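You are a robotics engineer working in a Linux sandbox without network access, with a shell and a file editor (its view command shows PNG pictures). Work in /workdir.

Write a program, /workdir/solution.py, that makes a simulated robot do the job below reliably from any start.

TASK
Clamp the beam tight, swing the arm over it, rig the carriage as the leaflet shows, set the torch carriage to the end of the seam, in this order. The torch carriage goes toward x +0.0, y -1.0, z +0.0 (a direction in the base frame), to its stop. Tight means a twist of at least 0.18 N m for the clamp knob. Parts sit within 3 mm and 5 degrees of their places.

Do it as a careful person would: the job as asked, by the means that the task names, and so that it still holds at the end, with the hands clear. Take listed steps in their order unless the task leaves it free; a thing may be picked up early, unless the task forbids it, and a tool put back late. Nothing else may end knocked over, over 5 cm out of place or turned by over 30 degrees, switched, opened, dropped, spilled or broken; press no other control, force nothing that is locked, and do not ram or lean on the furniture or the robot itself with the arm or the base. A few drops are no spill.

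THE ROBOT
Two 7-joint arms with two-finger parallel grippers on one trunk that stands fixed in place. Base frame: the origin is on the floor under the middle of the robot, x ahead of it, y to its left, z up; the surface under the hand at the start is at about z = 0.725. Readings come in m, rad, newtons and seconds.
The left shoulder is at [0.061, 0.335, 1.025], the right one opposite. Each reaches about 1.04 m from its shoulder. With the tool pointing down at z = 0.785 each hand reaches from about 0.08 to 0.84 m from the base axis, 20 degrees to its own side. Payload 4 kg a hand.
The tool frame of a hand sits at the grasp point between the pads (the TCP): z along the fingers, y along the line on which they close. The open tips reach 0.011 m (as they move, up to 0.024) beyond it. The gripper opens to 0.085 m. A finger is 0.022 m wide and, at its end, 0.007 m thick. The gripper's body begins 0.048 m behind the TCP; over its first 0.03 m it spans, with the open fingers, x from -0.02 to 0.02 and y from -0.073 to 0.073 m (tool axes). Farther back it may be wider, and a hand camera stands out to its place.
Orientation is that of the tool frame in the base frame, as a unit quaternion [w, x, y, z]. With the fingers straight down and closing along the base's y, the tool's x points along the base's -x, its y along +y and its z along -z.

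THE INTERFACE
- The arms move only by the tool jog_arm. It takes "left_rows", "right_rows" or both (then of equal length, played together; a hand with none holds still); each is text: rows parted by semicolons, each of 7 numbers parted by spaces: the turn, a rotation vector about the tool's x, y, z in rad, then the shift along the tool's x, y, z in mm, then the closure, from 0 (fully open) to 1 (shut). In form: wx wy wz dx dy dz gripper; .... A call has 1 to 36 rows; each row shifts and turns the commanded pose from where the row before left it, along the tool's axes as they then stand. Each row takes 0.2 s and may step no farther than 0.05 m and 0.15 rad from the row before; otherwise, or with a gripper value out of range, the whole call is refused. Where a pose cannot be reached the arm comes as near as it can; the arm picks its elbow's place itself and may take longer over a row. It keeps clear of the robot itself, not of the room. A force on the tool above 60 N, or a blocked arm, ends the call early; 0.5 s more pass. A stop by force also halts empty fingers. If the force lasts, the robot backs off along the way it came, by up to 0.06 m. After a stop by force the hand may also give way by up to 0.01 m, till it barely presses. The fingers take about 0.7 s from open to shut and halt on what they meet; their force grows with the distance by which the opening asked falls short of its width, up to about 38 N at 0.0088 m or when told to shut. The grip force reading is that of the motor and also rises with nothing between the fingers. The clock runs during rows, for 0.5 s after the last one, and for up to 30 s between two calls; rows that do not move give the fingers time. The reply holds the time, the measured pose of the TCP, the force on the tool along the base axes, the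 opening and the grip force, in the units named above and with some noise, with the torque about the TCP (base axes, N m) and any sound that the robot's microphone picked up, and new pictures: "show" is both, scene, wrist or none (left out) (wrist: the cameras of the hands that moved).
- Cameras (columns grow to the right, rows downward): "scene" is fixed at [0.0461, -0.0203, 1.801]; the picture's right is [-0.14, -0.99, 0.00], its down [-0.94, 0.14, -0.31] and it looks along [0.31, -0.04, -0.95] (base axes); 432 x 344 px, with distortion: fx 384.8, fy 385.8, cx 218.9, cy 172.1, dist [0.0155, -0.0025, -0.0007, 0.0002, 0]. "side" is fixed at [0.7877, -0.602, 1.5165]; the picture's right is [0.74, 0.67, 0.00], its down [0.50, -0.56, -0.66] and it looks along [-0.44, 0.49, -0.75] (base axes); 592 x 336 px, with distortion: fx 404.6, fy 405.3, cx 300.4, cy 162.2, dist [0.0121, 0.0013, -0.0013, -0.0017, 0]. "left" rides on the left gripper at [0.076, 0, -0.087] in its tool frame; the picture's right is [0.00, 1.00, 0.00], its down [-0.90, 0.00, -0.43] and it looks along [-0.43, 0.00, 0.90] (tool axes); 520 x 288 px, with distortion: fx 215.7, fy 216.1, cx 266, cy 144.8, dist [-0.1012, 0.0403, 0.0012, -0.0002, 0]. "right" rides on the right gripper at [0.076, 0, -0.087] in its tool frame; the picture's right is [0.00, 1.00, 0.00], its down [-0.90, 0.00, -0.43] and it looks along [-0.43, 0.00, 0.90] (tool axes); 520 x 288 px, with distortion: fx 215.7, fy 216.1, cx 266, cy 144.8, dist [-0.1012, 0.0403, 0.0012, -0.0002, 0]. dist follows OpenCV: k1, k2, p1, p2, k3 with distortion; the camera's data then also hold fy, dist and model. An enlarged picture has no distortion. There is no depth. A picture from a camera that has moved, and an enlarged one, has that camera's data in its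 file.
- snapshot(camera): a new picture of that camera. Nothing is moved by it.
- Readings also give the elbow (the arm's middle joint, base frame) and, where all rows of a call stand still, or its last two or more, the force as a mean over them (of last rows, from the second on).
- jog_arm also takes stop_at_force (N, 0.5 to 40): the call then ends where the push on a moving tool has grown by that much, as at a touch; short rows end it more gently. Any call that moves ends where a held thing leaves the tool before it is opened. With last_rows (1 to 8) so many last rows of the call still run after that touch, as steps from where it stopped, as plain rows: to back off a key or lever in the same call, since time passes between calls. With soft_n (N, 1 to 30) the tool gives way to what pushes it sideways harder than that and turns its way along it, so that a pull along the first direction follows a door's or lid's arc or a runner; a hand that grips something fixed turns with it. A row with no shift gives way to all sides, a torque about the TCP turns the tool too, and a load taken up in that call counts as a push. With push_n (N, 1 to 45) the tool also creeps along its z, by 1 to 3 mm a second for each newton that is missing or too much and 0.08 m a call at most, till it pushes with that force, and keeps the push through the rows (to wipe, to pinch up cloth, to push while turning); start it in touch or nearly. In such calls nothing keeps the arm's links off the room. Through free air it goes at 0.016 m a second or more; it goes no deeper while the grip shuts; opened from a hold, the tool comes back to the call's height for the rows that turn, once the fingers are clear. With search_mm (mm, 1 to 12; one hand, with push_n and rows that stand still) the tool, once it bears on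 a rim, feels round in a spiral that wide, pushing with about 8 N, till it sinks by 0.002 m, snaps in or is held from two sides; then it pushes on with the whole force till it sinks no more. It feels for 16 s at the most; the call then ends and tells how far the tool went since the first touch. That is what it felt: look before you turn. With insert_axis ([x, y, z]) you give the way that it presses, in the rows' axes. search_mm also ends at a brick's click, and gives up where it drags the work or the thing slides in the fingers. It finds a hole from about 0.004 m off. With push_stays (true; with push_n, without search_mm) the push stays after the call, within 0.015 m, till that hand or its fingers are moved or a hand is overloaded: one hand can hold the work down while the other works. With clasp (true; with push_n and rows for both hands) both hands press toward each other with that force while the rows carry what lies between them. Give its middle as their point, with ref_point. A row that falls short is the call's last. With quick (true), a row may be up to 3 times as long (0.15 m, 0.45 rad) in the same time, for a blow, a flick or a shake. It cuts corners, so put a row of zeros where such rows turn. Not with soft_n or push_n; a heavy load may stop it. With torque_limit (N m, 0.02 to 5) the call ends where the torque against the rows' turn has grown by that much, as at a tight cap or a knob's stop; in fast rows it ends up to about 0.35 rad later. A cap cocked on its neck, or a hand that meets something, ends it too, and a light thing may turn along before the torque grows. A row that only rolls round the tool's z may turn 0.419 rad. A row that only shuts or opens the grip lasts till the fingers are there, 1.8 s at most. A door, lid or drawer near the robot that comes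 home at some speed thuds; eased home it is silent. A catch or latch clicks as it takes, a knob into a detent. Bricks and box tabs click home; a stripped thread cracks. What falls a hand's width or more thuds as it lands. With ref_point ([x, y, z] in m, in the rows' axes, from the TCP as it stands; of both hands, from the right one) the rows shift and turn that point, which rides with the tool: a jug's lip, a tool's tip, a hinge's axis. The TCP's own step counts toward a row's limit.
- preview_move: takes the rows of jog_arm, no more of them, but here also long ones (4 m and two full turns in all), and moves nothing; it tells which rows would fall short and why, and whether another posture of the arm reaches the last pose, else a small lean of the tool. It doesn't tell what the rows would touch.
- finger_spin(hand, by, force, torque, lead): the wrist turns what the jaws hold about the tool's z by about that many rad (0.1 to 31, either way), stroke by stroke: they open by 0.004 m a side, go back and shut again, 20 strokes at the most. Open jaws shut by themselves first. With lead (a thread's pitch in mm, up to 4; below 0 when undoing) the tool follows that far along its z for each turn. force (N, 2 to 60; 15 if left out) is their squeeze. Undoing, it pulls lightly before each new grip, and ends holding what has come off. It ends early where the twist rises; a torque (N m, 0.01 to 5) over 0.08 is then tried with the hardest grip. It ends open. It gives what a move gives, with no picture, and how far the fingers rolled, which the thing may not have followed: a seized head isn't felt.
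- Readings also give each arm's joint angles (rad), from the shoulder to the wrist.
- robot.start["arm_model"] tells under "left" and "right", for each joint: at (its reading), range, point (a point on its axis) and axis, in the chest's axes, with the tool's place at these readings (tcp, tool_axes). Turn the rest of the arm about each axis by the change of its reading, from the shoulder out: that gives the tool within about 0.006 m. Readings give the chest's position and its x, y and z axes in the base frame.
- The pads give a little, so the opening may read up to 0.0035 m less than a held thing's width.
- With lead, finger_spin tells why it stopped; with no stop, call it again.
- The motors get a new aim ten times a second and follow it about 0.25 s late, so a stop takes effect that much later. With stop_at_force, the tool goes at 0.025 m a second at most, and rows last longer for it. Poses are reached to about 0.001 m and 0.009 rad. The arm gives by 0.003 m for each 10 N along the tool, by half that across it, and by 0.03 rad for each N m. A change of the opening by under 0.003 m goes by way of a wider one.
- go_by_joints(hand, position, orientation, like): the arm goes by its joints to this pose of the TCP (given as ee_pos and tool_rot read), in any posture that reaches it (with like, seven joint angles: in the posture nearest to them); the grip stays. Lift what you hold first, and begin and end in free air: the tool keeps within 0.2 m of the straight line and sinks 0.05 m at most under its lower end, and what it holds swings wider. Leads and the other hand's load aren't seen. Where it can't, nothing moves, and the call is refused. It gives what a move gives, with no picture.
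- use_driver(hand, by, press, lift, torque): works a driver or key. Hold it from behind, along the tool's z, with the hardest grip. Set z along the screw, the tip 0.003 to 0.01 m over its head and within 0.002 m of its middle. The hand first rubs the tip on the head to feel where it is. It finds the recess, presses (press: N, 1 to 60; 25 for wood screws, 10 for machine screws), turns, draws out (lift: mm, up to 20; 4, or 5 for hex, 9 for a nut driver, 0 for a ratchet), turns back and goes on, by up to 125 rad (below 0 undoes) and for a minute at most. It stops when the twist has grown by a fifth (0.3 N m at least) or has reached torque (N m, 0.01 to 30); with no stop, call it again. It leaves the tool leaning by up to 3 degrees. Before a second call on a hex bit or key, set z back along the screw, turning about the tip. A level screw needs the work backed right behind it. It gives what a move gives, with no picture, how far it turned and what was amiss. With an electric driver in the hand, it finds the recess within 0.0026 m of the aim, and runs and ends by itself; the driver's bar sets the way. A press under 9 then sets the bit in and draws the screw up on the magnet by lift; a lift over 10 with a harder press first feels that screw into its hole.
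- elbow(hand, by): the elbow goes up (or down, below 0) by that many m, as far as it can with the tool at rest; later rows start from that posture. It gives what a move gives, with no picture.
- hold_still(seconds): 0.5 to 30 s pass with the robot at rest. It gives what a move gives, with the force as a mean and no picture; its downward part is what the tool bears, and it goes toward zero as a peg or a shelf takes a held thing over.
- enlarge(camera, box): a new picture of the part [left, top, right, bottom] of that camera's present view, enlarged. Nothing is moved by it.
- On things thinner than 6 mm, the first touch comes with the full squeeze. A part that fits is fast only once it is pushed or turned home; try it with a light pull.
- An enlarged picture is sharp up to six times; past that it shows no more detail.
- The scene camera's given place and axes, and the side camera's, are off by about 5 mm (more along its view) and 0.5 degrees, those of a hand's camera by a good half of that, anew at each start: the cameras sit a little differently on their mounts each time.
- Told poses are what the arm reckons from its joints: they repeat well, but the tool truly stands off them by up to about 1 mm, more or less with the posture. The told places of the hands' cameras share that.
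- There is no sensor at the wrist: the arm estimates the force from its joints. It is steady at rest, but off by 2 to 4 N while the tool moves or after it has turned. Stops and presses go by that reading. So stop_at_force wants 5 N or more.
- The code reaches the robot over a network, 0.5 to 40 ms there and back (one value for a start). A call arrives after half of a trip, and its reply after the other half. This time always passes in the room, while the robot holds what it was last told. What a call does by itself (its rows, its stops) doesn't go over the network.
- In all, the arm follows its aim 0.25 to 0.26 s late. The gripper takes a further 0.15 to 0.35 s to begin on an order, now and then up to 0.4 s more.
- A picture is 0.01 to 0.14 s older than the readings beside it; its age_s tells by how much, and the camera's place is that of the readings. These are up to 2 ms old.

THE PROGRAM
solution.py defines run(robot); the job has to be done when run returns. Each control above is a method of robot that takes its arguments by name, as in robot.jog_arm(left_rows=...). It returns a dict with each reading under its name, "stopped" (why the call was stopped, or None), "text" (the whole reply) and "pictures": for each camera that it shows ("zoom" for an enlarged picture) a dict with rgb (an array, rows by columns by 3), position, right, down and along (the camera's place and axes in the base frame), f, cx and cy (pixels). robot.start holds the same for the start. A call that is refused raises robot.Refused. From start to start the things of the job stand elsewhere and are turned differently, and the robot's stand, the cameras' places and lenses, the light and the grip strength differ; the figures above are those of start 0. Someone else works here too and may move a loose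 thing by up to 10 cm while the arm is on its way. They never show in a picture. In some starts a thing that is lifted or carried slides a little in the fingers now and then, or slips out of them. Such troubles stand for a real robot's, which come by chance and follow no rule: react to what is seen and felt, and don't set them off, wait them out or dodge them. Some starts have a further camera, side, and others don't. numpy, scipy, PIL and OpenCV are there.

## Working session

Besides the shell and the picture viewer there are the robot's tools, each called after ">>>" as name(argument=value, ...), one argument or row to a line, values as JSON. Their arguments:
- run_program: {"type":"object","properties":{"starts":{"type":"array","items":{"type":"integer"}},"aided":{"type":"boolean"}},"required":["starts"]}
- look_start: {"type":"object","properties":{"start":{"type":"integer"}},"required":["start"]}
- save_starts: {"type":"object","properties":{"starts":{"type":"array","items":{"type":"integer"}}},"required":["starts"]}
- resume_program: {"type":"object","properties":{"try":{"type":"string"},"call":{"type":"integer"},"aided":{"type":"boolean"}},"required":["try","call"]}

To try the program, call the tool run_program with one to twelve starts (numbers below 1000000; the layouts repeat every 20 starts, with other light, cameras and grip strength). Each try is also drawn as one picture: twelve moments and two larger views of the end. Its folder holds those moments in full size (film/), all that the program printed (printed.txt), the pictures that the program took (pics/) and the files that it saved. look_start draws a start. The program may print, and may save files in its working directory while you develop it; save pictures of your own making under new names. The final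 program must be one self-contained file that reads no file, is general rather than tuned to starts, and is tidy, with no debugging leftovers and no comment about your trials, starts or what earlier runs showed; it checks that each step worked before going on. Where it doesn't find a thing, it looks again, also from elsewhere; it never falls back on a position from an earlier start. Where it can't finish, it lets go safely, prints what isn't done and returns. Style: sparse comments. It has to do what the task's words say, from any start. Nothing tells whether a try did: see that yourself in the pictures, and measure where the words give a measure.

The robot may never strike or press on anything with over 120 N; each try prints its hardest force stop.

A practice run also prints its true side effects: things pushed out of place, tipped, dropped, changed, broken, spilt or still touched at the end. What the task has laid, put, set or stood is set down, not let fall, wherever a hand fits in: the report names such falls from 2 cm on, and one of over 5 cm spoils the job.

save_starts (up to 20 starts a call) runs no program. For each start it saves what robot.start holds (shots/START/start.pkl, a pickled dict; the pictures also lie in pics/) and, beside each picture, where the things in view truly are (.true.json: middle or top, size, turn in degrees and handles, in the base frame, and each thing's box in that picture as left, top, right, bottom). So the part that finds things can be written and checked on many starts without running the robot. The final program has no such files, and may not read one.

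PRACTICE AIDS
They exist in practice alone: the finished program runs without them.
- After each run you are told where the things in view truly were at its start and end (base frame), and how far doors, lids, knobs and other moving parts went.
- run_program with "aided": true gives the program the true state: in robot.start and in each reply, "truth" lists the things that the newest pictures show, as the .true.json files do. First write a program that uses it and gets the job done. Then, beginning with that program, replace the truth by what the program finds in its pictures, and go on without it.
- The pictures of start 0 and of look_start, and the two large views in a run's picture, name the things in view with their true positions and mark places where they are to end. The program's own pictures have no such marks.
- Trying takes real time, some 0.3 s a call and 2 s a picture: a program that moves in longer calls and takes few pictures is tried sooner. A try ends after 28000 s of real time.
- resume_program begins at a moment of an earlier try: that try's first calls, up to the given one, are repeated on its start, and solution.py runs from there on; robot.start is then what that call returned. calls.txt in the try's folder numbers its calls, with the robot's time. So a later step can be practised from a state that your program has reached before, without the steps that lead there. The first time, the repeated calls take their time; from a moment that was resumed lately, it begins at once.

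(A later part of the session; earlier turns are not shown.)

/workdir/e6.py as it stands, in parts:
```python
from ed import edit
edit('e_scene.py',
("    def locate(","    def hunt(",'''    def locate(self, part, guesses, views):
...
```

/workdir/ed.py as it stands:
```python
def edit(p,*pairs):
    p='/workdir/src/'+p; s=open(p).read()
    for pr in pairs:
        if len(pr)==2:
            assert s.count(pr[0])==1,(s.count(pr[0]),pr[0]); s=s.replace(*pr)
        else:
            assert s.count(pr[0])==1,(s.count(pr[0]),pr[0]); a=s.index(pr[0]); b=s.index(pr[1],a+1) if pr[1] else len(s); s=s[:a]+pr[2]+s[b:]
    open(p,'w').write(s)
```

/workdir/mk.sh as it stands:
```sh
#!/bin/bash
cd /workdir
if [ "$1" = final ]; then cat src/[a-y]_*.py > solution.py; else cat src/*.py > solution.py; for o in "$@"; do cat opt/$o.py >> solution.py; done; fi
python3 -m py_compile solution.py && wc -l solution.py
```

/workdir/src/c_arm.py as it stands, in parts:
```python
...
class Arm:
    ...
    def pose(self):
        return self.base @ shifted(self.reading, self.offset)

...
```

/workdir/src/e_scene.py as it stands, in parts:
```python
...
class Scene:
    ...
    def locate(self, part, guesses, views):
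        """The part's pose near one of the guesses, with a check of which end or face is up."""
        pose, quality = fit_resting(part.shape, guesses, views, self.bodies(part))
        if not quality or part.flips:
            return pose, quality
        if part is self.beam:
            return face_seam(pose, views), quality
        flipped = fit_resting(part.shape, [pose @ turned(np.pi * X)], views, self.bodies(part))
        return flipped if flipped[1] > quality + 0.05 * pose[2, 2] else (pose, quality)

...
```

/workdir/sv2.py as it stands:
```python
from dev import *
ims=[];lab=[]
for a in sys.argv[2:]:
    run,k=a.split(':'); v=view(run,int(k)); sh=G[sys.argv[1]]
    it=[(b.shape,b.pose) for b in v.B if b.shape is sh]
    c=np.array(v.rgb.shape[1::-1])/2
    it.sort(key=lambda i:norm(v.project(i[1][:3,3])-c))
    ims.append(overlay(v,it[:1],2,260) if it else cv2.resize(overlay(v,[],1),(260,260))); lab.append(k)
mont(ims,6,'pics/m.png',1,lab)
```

```bash
cd /workdir && grep '206 clamp knob  examine' t24.out | tail -3; awk '{for(i=1;i<=NF;i++) if($i=="q") m=$(i+1)-$(i+3); if (m<0.06) print}' t24.out | grep -v '^218 push' | cut -c1-100; sed -n 95,149p src/a_model.py
```

```text
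206 clamp knob  examine  82 z[-14. -56.] q 0.56 flip 0.55  sup/col [0.71 0.65 0.7  0.64]
206 clamp knob  examine  84 z[-14. -56.] q 0.55 flip 0.55  sup/col [0.71 0.65 0.69 0.65]
206 clamp knob  examine  91 z[15. 55.] q 0.83 flip 0.54  sup/col [0.84 1.   0.54 1.  ]
201 spool cap   hunt    147 z[-0.  0.] q 0.73 flip 0.68  sup/col [0.77 1.   0.69 1.  ]
201 push handle examine 162 z[29. 50.] q 0.73 flip 0.67  sup/col [0.78 0.87 0.69 0.96]
201 push handle examine 168 z[-0. 57.] q 0.39 flip 0.36  sup/col [0.44 0.84 0.38 0.93]
201 push handle examine 203 z[40. 40.] q 0.44 flip 0.40  sup/col [0.48 0.89 0.41 0.97]
205 spool cap   examine 126 z[41. 40.] q 0.67 flip 0.62  sup/col [0.81 0.98 0.65 0.99]
206 clamp knob  examine  80 z[-14. -56.] q 0.56 flip 0.56  sup/col [0.7  0.64 0.69 0.64]
206 clamp knob  examine  82 z[-14. -56.] q 0.56 flip 0.55  sup/col [0.71 0.65 0.7  0.64]
206 clamp knob  examine  84 z[-14. -56.] q 0.55 flip 0.55  sup/col [0.71 0.65 0.69 0.65]
207 spool cap   hunt    126 z[0. 0.] q 0.70 flip 0.66  sup/col [0.75 1.   0.67 1.  ]
207 push handle examine 147 z[ 0. 57.] q 0.48 flip 0.45  sup/col [0.52 0.91 0.46 0.99]
207 push handle examine 188 z[ 0. 57.] q 0.45 flip 0.43  sup/col [0.51 0.91 0.46 0.99]
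211 push handle examine 166 z[40. 41.] q 0.48 flip 0.43  sup/col [0.5  0.93 0.44 0.98]
TABLE, RED, ORANGE, YELLOW, BLACK, STEEL, PALE, WOOD, BLUE, OTHER = (1 << k for k in range(10))
ANY = 2 * OTHER - 1

# Ranges of brightness, red against green and green against blue, with the table as neutral.
COLOURS = [
    (TABLE, (0.55, 1.33), (-0.04, 0.016), (-0.04, 0.02)),
    (RED, (0.1, 1.1), (0.22, 0.8), (-0.1, 0.2)),
    (ORANGE, (0.5, 1.6), (0.17, 0.33), (0.22, 1)),
    (YELLOW, (0.4, 1.7), (0.08, 0.165), (0.28, 1)),
    (YELLOW, (1.1, 1.7), (0.05, 0.1), (0.15, 0.5)),
    (BLACK, (0, 0.38), (-0.1, 0.25), (-0.15, 0.35)),
    (BLACK, (0.38, 0.66), (-0.012, 0.045), (-0.04, 0.04)),
    (BLACK, (0.66, 0.8), (0.008, 0.042), (-0.025, 0.02)),
    (STEEL, (0.33, 1.25), (0.045, 0.1), (0, 0.06)),
    (STEEL, (0.68, 1.25), (0.028, 0.045), (-0.005, 0.03)),
    (PALE, (0.8, 3), (0.022, 0.062), (0.008, 0.05)),
    (PALE, (1.35, 3), (-0.03, 0.08), (-0.05, 0.06)),
    (WOOD, (0.4, 1.2), (0.095, 0.19), (0.1, 0.26)),
    (BLUE, (0.3, 1.6), (-1, -0.08), (-1, -0.1)),
]

Solid = namedtuple('Solid', 'middle half round colour hollow')


def box(x0, x1, y0, y1, z0, z1, colour=ANY):
    low, high = np.array([x0, y0, z0], float), np.array([x1, y1, z1], float)
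    return Solid((low + high) / 2, abs(high - low) / 2, False, colour, False)


def rod(width, z0, z1, colour=ANY, at=(0, 0)):
    x, y, r = *at, width / 2
    return box(x - r, x + r, y - r, y + r, z0, z1, colour)._replace(round=True)


def bore(*args, **kwargs):
    return rod(*args, **kwargs)._replace(hollow=True)


def circle(radius, spacing):
    steps = spread(0, 2 * np.pi, min(spacing / radius, 0.4))[:-1]
    return np.c_[np.cos(steps), np.sin(steps), 0 * steps]


class Shape:
    """Boxes and upright rods in a frame of their own. Bores only add the edges of their rims."""

    def __init__(self, *solids, spacing=2.5):
        self.solids, self.spacing = solids, spacing
        full = [s for s in solids if not s.hollow]
        self.middle = np.array([s.middle for s in full])
        self.half = np.array([s.half for s in full])
        self.round = np.array([s.round for s in full])
        self.colour, self.is_round = solids[0].colour, solids[0].round
        self.low, self.high = (self.middle - self.half).min(0), (self.middle + self.half).max(0)
```

```bash
cd /workdir && for r in 201 207 205; do echo == $r; grep 'spool cap' runs/024_start$r/log.txt | grep -v refresh | sed -e 's/  */ /g; s/\[ /[/g; s/-0\.0/0/g; s/\b0\.0\b/0/g; s/\/_*fit_part//g' | cut -c1-130 | tail -n +2 | head -12; done; python3 sv2.py CAP 024_start201:{144,145,146,147,149,150} 024_start207:{123,124,125,126,128,129}
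```

```text
== 201
## nostage spool cap
STAGED spool cap [-167.0 223.2 8.0] z[0 0 57.3] x152.8
NOTE hunt spool cap q0.73 True [-166.4 222.4 8.0] z[0 0 -57.3] x-90.0 d[0.6 -0.7 0]
PLAN spool cap right cost 22.0 seat False grasp [0 0 25.2] pick [-174.1 209.1 28.0] y60 l38 put [-25.9 -374.1 27.1] y-45 l53 61.2s
NOTE examine/approach spool cap q0.78 True [-166.7 223.3 8.0] z[0 0 57.3] x-120.0 d[-0.3 0.9 0]
PLAN spool cap right cost 7.6 seat True grasp [0 0 20.7] pick [-166.7 220.6 28.5] y-90 l8 put [60.3 167.4 116.5] y-105 l7 1.0s
NOTE examine/approach spool cap q0.89 True [-166.7 223.1 8.0] z[0 0 57.3] x-90.0 d[0.1 -0.2 0]
HOLD spool cap view 153 sup 0.81 d [0.9 -0.2 -1.4] deg [0 0.1 0] foot [0.9 -0.2 -1.4]
NOTE examine spool cap q0.94 True [61.1 170.1 97.1] z[0 0 57.3] x-105.0 d[0.3 0.4 0.9]
DONE _fit_part spool cap
== 207
## nostage spool cap
STAGED spool cap [107.7 462.5 8.0] z[0 0 57.3] x106.0
NOTE hunt spool cap q0.71 True [107.8 461.9 8.0] z[0 0 -57.3] x80.1 d[0.1 -0.6 0]
PLAN spool cap left cost 18.5 seat False grasp [-6.0 0 25.2] pick [95.3 472.4 28.1] y140 l53 put [-40.0 339.9 28.1] y90 l38 67.6s
NOTE examine/approach spool cap q0.84 True [108.5 461.9 8.0] z[0 0 57.3] x-39.9 d[0.7 0 0]
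PLAN spool cap left cost 2.6 seat True grasp [0 0 19.2] pick [108.5 461.9 27.2] y-175 l0 put [61.0 170.0 115.2] y120 l0 0.7s
NOTE examine/approach spool cap q0.82 True [108.0 461.9 8.0] z[0 0 57.3] x-174.9 d[-0.6 0 0]
HOLD spool cap view 132 sup 0.81 d [0.6 -0.3 -0.6] deg [0 0.1 0] foot [0.7 -0.3 -0.6]
NOTE examine spool cap q0.85 True [61.2 169.9 96.5] z[0 0 57.3] x120.1 d[-0.4 0.9 2.9]
DONE _fit_part spool cap
== 205
NOTE examine/approach/_put spool cap q0.88 True [157.4 224.9 8.0] z[0 0 57.3] x-88.4 d[-0.1 -0.6 0]
HOLD spool cap view 121 sup 0.66 d [0.9 0.4 -1.1] deg [0 0.2 0] foot [0.9 0.3 -1.1]
NOTE examine/_put/_stage spool cap q0.85 True [-41.3 360.7 12.6] z[40.1 40.6 5.0] x41.8 d[-1.3 0.5 0.4]
NOTE examine/approach/_put spool cap q0.68 True [-41.6 361.0 12.0] z[40.9 40.1 0] x134.5 d[-0.3 0.3 -0.6]
HOLD spool cap view 127 sup 0.72 d [-0.6 -0.2 1.1] deg [0.1 3.0 -0.1] foot [-1.0 -0.2 1.3]
NOTE examine/_put/_stage spool cap q0.77 True [-40.4 360.7 8.0] z[0 0 -57.3] x44.9 d[-0.1 0.4 -1.3]
STAGED spool cap [-40.4 360.7 8.0] z[0 0 -57.3] x44.9
NOTE hunt spool cap q0.87 True [-40.3 361.1 8.0] z[0 0 -57.3] x-90.0 d[0 0.4 0]
PLAN spool cap left cost 17.3 seat False grasp [0 0 25.2] pick [-27.0 368.8 28.0] y-150 l38 put [-25.9 374.1 27.1] y45 l52 60.1s
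NOTE examine/approach spool cap q0.77 True [-40.4 360.6 8.0] z[0 0 -57.3] x30.0 d[-0.1 -0.4 0]
HOLD spool cap view 138 sup 0.66 d [0.6 0.2 -1.1] deg [0 -0.4 0] foot [0.7 0.2 -1.1]
## set_down spool cap
```

```bash
cd /workdir && cat > e9.py <<'E'
from ed import edit
edit('e_scene.py', ("""        return flipped if flipped[1] > quality + 0.05 * pose[2, 2] else (pose, quality)""",
"""        margin = -0.08 if pose[2, 2] < -0.5 else 0.08
        return flipped if flipped[1] > max(0, quality + margin) else (pose, quality)"""))
E
python3 e9.py && ./mk.sh && cat src/c_arm.py
```

```text
1704 solution.py


# ---------------------------------------------------------------- arms

TABLE_HEIGHT, OPEN = 725, 85.2
UPPER_ARM, FOREARM, WRIST = 420.8, 314.3, 309.5
NEAREST, FARTHEST = 275, 720
ELBOW_ON_TOP = [0, 0.4, 0, 1.4, 0, 1.4, 0]

PALM = Shape(box(-20, 20, -73, 73, -78, -48), box(-32, 32, -73, 73, -100, -78), rod(100, -340, -100),
             box(-55, -30, -17, 17, -128, -82), box(30, 100, -17, 17, -125, -80), box(0, 78, -47, 47, -190, -135))


class Trouble(Exception):
    """A step did not go as planned."""


def tip(opening):
    """How far the fingertips reach beyond the TCP."""
    return np.sqrt(57.15 ** 2 - (opening / 2 - 4.9) ** 2) - 32.5


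@lru_cache(None)
def fingers(opening):
    t, y = tip(opening), opening / 2
    return Shape(*both_ends(box(-11, 11, y, y + 7, t - 38, t), box(-13.5, 13.5, y + 6, y + 15, t - 28, t - 7),
                            box(-20, 20, y + 7, y + 33, t - 50, t - 28)))


def facing(yaw, pitch=0):
    """Tool axes that point down. At yaw 0 the camera is on the side toward the robot."""
    return turn(yaw * Z) @ turn((np.pi + pitch) * Y)


def yaw_of(poses):
    return np.arctan2(-poses[..., 0, 1] - poses[..., 1, 0], poses[..., 1, 1] - poses[..., 0, 0])


def agree(a, b):
    return (norm(difference(a, b), axis=1) < [5, 0.04]).all()


def nearest_angle(value, to):
    return to + (value - to + np.pi) % (2 * np.pi) - np.pi


def free_height(pose, points, bodies, margin):
    """How low the pose can come from above, its own height at the least, with a margin round it."""
    height = max(pose[2, 3], 360)
    points = carry(pose, points) - (pose[2, 3] + 10) * Z
    while height > pose[2, 3]:
        room = gaps(points + height * Z, bodies, margin + 45).min() - margin
        if room < 1:
            return height
        height -= room + 4
    return pose[2, 3]


class Link:
    """The robot, its newest readings and the sounds it has heard."""

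    def __init__(self, robot):
        self.robot, self.last, self.sounds = robot, robot.start, []

    def act(self, control, **arguments):
        try:
            self.last = getattr(self.robot, control)(**arguments)
        except self.robot.Refused as refusal:
            raise Trouble(str(refusal)) from refusal
        if self.last.get('heard'):
            self.sounds.append(str(self.last['heard']))
        return self.last['stopped'] or ''

    def clicked(self):
        return any('snap' in sound or 'click' in sound for sound in self.sounds)


class Arm:
    def __init__(self, link, side):
        self.link, self.side, self.sign = link, side, 1 if side == 'left' else -1
        start = link.robot.start
        self.lens = start['pictures'][side]
        self.camera = inverse(self.reading) @ camera_pose(self.lens)
        self.base, self.mount, self.offset = frame(-TABLE_HEIGHT * Z), frame(), np.zeros(3)
        first, second = np.array(start['arm_model'][side]['point'][:2])
        self.shoulder = 1000 * (np.r_[first[:2], second[2]] @ np.array(start['chest axes']) + start['chest position'])
        self.command, self.opening, self.held = self.reading, OPEN, None
        self.table_colour, self.stations, self.missed = None, [], []

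    def read(self, name):
        return np.array(self.link.last[f'{self.side}_{name}'])

    @property
    def reading(self):
        return frame(1000 * self.read('ee_pos'), Rotation.from_quat(np.roll(self.read('tool_rot'), -1)).as_matrix())

    @property
    def pose(self):
        return self.base @ shifted(self.reading, self.offset)

    @property
    def aim(self):
        return self.base @ shifted(self.command, self.offset)

    @property
    def width(self):
        return 1000 * float(self.read('grip_width'))

    @property
    def loaded(self):
        return self.held is not None and self.width > 6

    @property
    def twisted(self):
        """Whether the shoulder has flipped over, which leaves its first joint little room."""
        return abs(self.read('joint angles')[[0, 2]].sum()) > 2.8

    @property
    def points(self):
        """Points on the hand and on what it holds, in the tool's frame."""
        points = [PALM.skin(14)[0], fingers(round(max(self.width, self.opening))).skin(7)[0]]
        return np.vstack(points + ([carry(self.held.pose, self.held.shape.skin(5)[0])] if self.held else []))

    def wrist_from_shoulder(self, poses):
        return poses[..., :3, 3] - WRIST * poses[..., :3, 2] - carry(self.base, self.shoulder)

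    def strain(self, poses):
        """How awkward tool poses are for this arm; infinite where they are out of reach."""
        x, y, z = self.wrist_from_shoulder(poses).T
        span, azimuth = np.sqrt(x * x + y * y + z * z), np.arctan2(y, x)
        fold = (span ** 2 + FOREARM ** 2 - UPPER_ARM ** 2) / (2 * span * FOREARM)
        slope = np.arcsin(z / span) - np.arccos(np.clip(fold, -1, 1))
        forearm = np.c_[np.cos(slope) * np.cos(azimuth), np.cos(slope) * np.sin(azimuth), np.sin(slope)]
        roll = nearest_angle(yaw_of(poses) - azimuth - np.pi, 0)
        lean = np.arccos(np.clip(-poses[:, 2, 2], -1, 1))
        across = -self.sign * local(self.base, poses[:, :3, 3])[:, 1]
        cost = (5 * lean + 0.5 * (roll / 2.2) ** 6 + np.maximum(across, 0) / 200
                + np.maximum(0, np.maximum(350 - span, span - 650)) / 40)
        for pose in self.missed:
            apart = poses - pose
            cost += (norm(apart[:, :3, 3], axis=1) < 130) * np.where(norm(apart[:, :3, :3], axis=(1, 2)) < 0.6, 20, 6)
        able = ((span > NEAREST + 5) & (span < FARTHEST - 5) & ((forearm * poses[:, :3, 2]).sum(1) > -0.35)
                & (lean < 1.02) & (across < 320) & (-self.sign * y < 600) & ((x > 70) | (self.sign * y > 150)))
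        return np.where(able, cost, np.inf)

    def within_reach(self, pose, spare=0):
        """The pose, shifted on the level till the wrist can be there."""
        wrist = self.wrist_from_shoulder(pose)
        limits = np.sqrt(np.maximum(np.square([NEAREST + spare, FARTHEST - spare]) - wrist[2] ** 2, 240 ** 2))
        level = wrist * [1, 1, 0]
        return shifted(pose, unit(level) * np.clip(norm(level), *limits) - level)

    def path(self, poses, step, turn_step):
        """The commanded pose, then poses at most a step apart that lead through the given ones."""
        path = [self.aim]
        for last, pose in zip([self.aim, *poses], poses):
            count = int(max(norm(difference(last, pose), axis=1) / [step, turn_step])) + 1
            path += [between(last, pose, (k + 1) / count) for k in range(count)]
        return path

    def rows(self, path):
        rows = [(*twist, *shift, 1 - self.opening / OPEN) for shift, twist in map(difference, path, path[1:])]
        return {f'{self.side}_rows': ';'.join(' '.join(f'{value:.5f}' for value in row) for row in rows)}

    def track(self, path):
        """Keep count of the commanded pose: where on the path the tool got, less a share of its miss."""
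        here = self.pose
        poses = [between(a, b, k / 16) for a, b in zip(path, path[1:]) for k in range(16)] + path[-1:]
        aim = min(poses, key=lambda pose: norm((pose - here)[:3, 3]))
        aim = between(aim, here, 0.35) if agree(aim, here) else here
        self.command = shifted(inverse(self.base) @ aim, -self.offset)

    def call(self, control, **arguments):
        """A control that leaves the commanded pose wherever the tool ends."""
        stop = self.link.act(control, **arguments)
        self.command = self.reading
        return stop

    def move(self, poses, step=None, **options):
        """Go through the poses. Returns whether a touch ended the move."""
        path = self.path(poses, step or (18 if self.held else 42), 0.1 if self.held else 0.145)
        for leg in (path[k:k + 37] for k in range(0, len(path) - 1, 36)):
            stop = self.call('jog_arm', **self.rows(leg), **options)
            if stop and 'as much as was asked' not in stop:
                raise Trouble(stop)
            self.track(leg if stop else leg[-1:])
            if stop:
                return True
        return False

    def settle(self, pose):
        for _ in range(4):
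            self.move(2 * [pose], 4)
            if norm((self.pose - pose)[:2, 3]) < 0.35:
                return

    def grip(self, opening):
        self.opening = min(opening, OPEN)
        self.move([self.aim])

    def feel(self, shift, force=7, step=2.5):
        """Move by the shift, or till a touch. Returns whether something was touched."""
        return self.move([shifted(self.aim, shift)], step, stop_at_force=force)

    def sink(self, floor):
        """Go straight down till the hand or its load bears on something, or the TCP is at the floor."""
        for _ in range(4):
            height = self.pose[2, 3]
            if not self.feel((floor - height) * Z) or height - self.pose[2, 3] < 0.8 or self.pose[2, 3] < floor + 7:
                return

    def search(self):
        """Feel round for the hole or the pin under the held part."""
        self.call('jog_arm', **self.rows(2 * [self.aim]), push_n=10, search_mm=4, insert_axis=list(-self.aim[2, :3]))

    def route(self, goal, bodies, extra_turns):
        """Poses that lead over all bodies to the goal, rising and sinking only once."""
        start = self.aim
        forearm = carry(self.reading, -WRIST * Z) - 1000 * self.read('elbow') + 0.1 * self.wrist_from_shoulder(start)
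        wrist = self.wrist_from_shoulder(goal)
        roll = np.pi - self.sign * self.read('joint angles')[6]
        yaws = (nearest_angle(yaw_of(start), np.arctan2(forearm[1], forearm[0]) + roll),
                nearest_angle(yaw_of(goal), np.arctan2(wrist[1], wrist[0]) + np.pi) + 2 * np.pi * extra_turns)
        a, b = (np.r_[pose[:3, 3], swing(-Z, pose[:3, 2]), yaw] for pose, yaw in zip((start, goal), yaws))
        if self.held:
            a[2] = b[2] = min(a[2], b[2])
        count = int(max(norm((b - a)[:3]) / 35, norm((b - a)[3:]) / 0.14)) + 2
        way = [frame(v[:3], turn(v[3:6]) @ facing(v[6])) for v in np.linspace(a, b, count)[1:-1]]
        poses = [start, *map(self.within_reach, way), goal]
        heights = [free_height(pose, self.points, bodies, 10 if self.held else 22) for pose in poses]
        heights = np.minimum(np.maximum.accumulate(heights), np.maximum.accumulate(heights[::-1])[::-1])
        return [raised(pose, h - pose[2, 3]) for pose, h in zip(poses, ndimage.maximum_filter1d(heights, 3))] + [goal]

    def can_follow(self, route):
        path = [self.aim] + [route[k] for k in np.unique(np.linspace(0, len(route) - 1, 36).astype(int))]
        with suppress(self.link.robot.Refused):
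            return 'every row is in reach' in self.link.robot.preview_move(**self.rows(path))
        return False

    def travel(self, goal, bodies):
        if self.twisted and not self.held:
            self.change_posture(self.aim)
        for _ in range(3):
            route = next(filter(self.can_follow, (self.route(goal, bodies, k) for k in (0, -1, 1))), None)
            if route:
                self.move(route[:-1])
                self.move([route[-2]] + 3 * [goal], 18)
                if agree(self.pose, goal):
                    return
            elif not self.change_posture(self.aim if self.twisted else goal):
                break
        self.missed.append(goal)
        raise Trouble(f'the {self.side} arm does not get where it should')

    def change_posture(self, goal):
        """Go by the joints to a pose high over the goal. Returns whether there was a way."""
        here, there = (self.within_reach(raised(p, max(0, 360 - p[2, 3])), 30) for p in (self.aim, goal))
        self.move([raised(self.aim, max(0, 220 - self.aim[2, 3])), here])
        there = inverse(self.base) @ there
        with suppress(Trouble):
            self.call('go_by_joints', hand=self.side, position=(there[:3, 3] / 1000).tolist(), like=ELBOW_ON_TOP,
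                      orientation=np.roll(Rotation.from_matrix(there[:3, :3]).as_quat(), 1).tolist())
            return True
        return False

    def vantage(self, point, axes, distance, slant=0.25):
        """A tool pose whose camera has the point ahead of the fingers."""
        return frame(point - axes @ (self.camera[:3, 3] + distance * unit(Z - slant * X)), axes)

    def look(self, point=None, size=0):
        """A view of all that the fingers leave free, or a close one of a point, if it is in sight."""
        lens = self.lens
        f, centre, full = lens['f'], np.array([lens['cx'], lens['cy']]), np.array(lens['rgb'].shape[1::-1])
        corners = [centre[0] - 0.77 * f, 0, centre[0] + 0.77 * f, 0.85 * f]
        if point is not None:
            p = local(self.pose @ self.camera @ self.mount, point)
            ray = p[:2] / max(p[2], 1)
            pixel = centre + f * ray * (1 + lens['dist'][0] * (ray @ ray) + lens['dist'][1] * (ray @ ray) ** 2)
            if ((pixel > 0) & (pixel < full)).all():
                half = np.clip(f * size / 2 / p[2], 24, 100)
                corners = [*np.maximum(pixel - half, 0), *np.minimum(pixel + half, full)]
        picture = self.link.robot.enlarge(camera=self.side, box=[int(c) for c in corners])['pictures']['zoom']
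        view = View(picture, [Body(fingers(round(self.width)), inverse(self.camera @ self.mount))])
        self.stations.append((self.reading, view.told))
        return self.adjust(view)

    def adjust(self, view):
        view.pose = self.base @ view.told @ self.mount
        if self.table_colour is not None:
            view.balance(self.table_colour)
        return view

    def relate_readings(self):
        """Find the camera's told place on the hand, and the offset between its readings and the TCP's."""
        matrix = np.vstack([np.c_[hand[:3, :3], np.eye(3)] for hand, _ in self.stations])
        apart = np.concatenate([(eye - hand)[:3, 3] for hand, eye in self.stations])
        place, self.offset = np.linalg.lstsq(matrix, apart, rcond=None)[0].reshape(2, 3)
        axes = Rotation.from_matrix([hand[:3, :3].T @ eye[:3, :3] for hand, eye in self.stations]).mean()
        self.camera = frame(place, axes.as_matrix())
```

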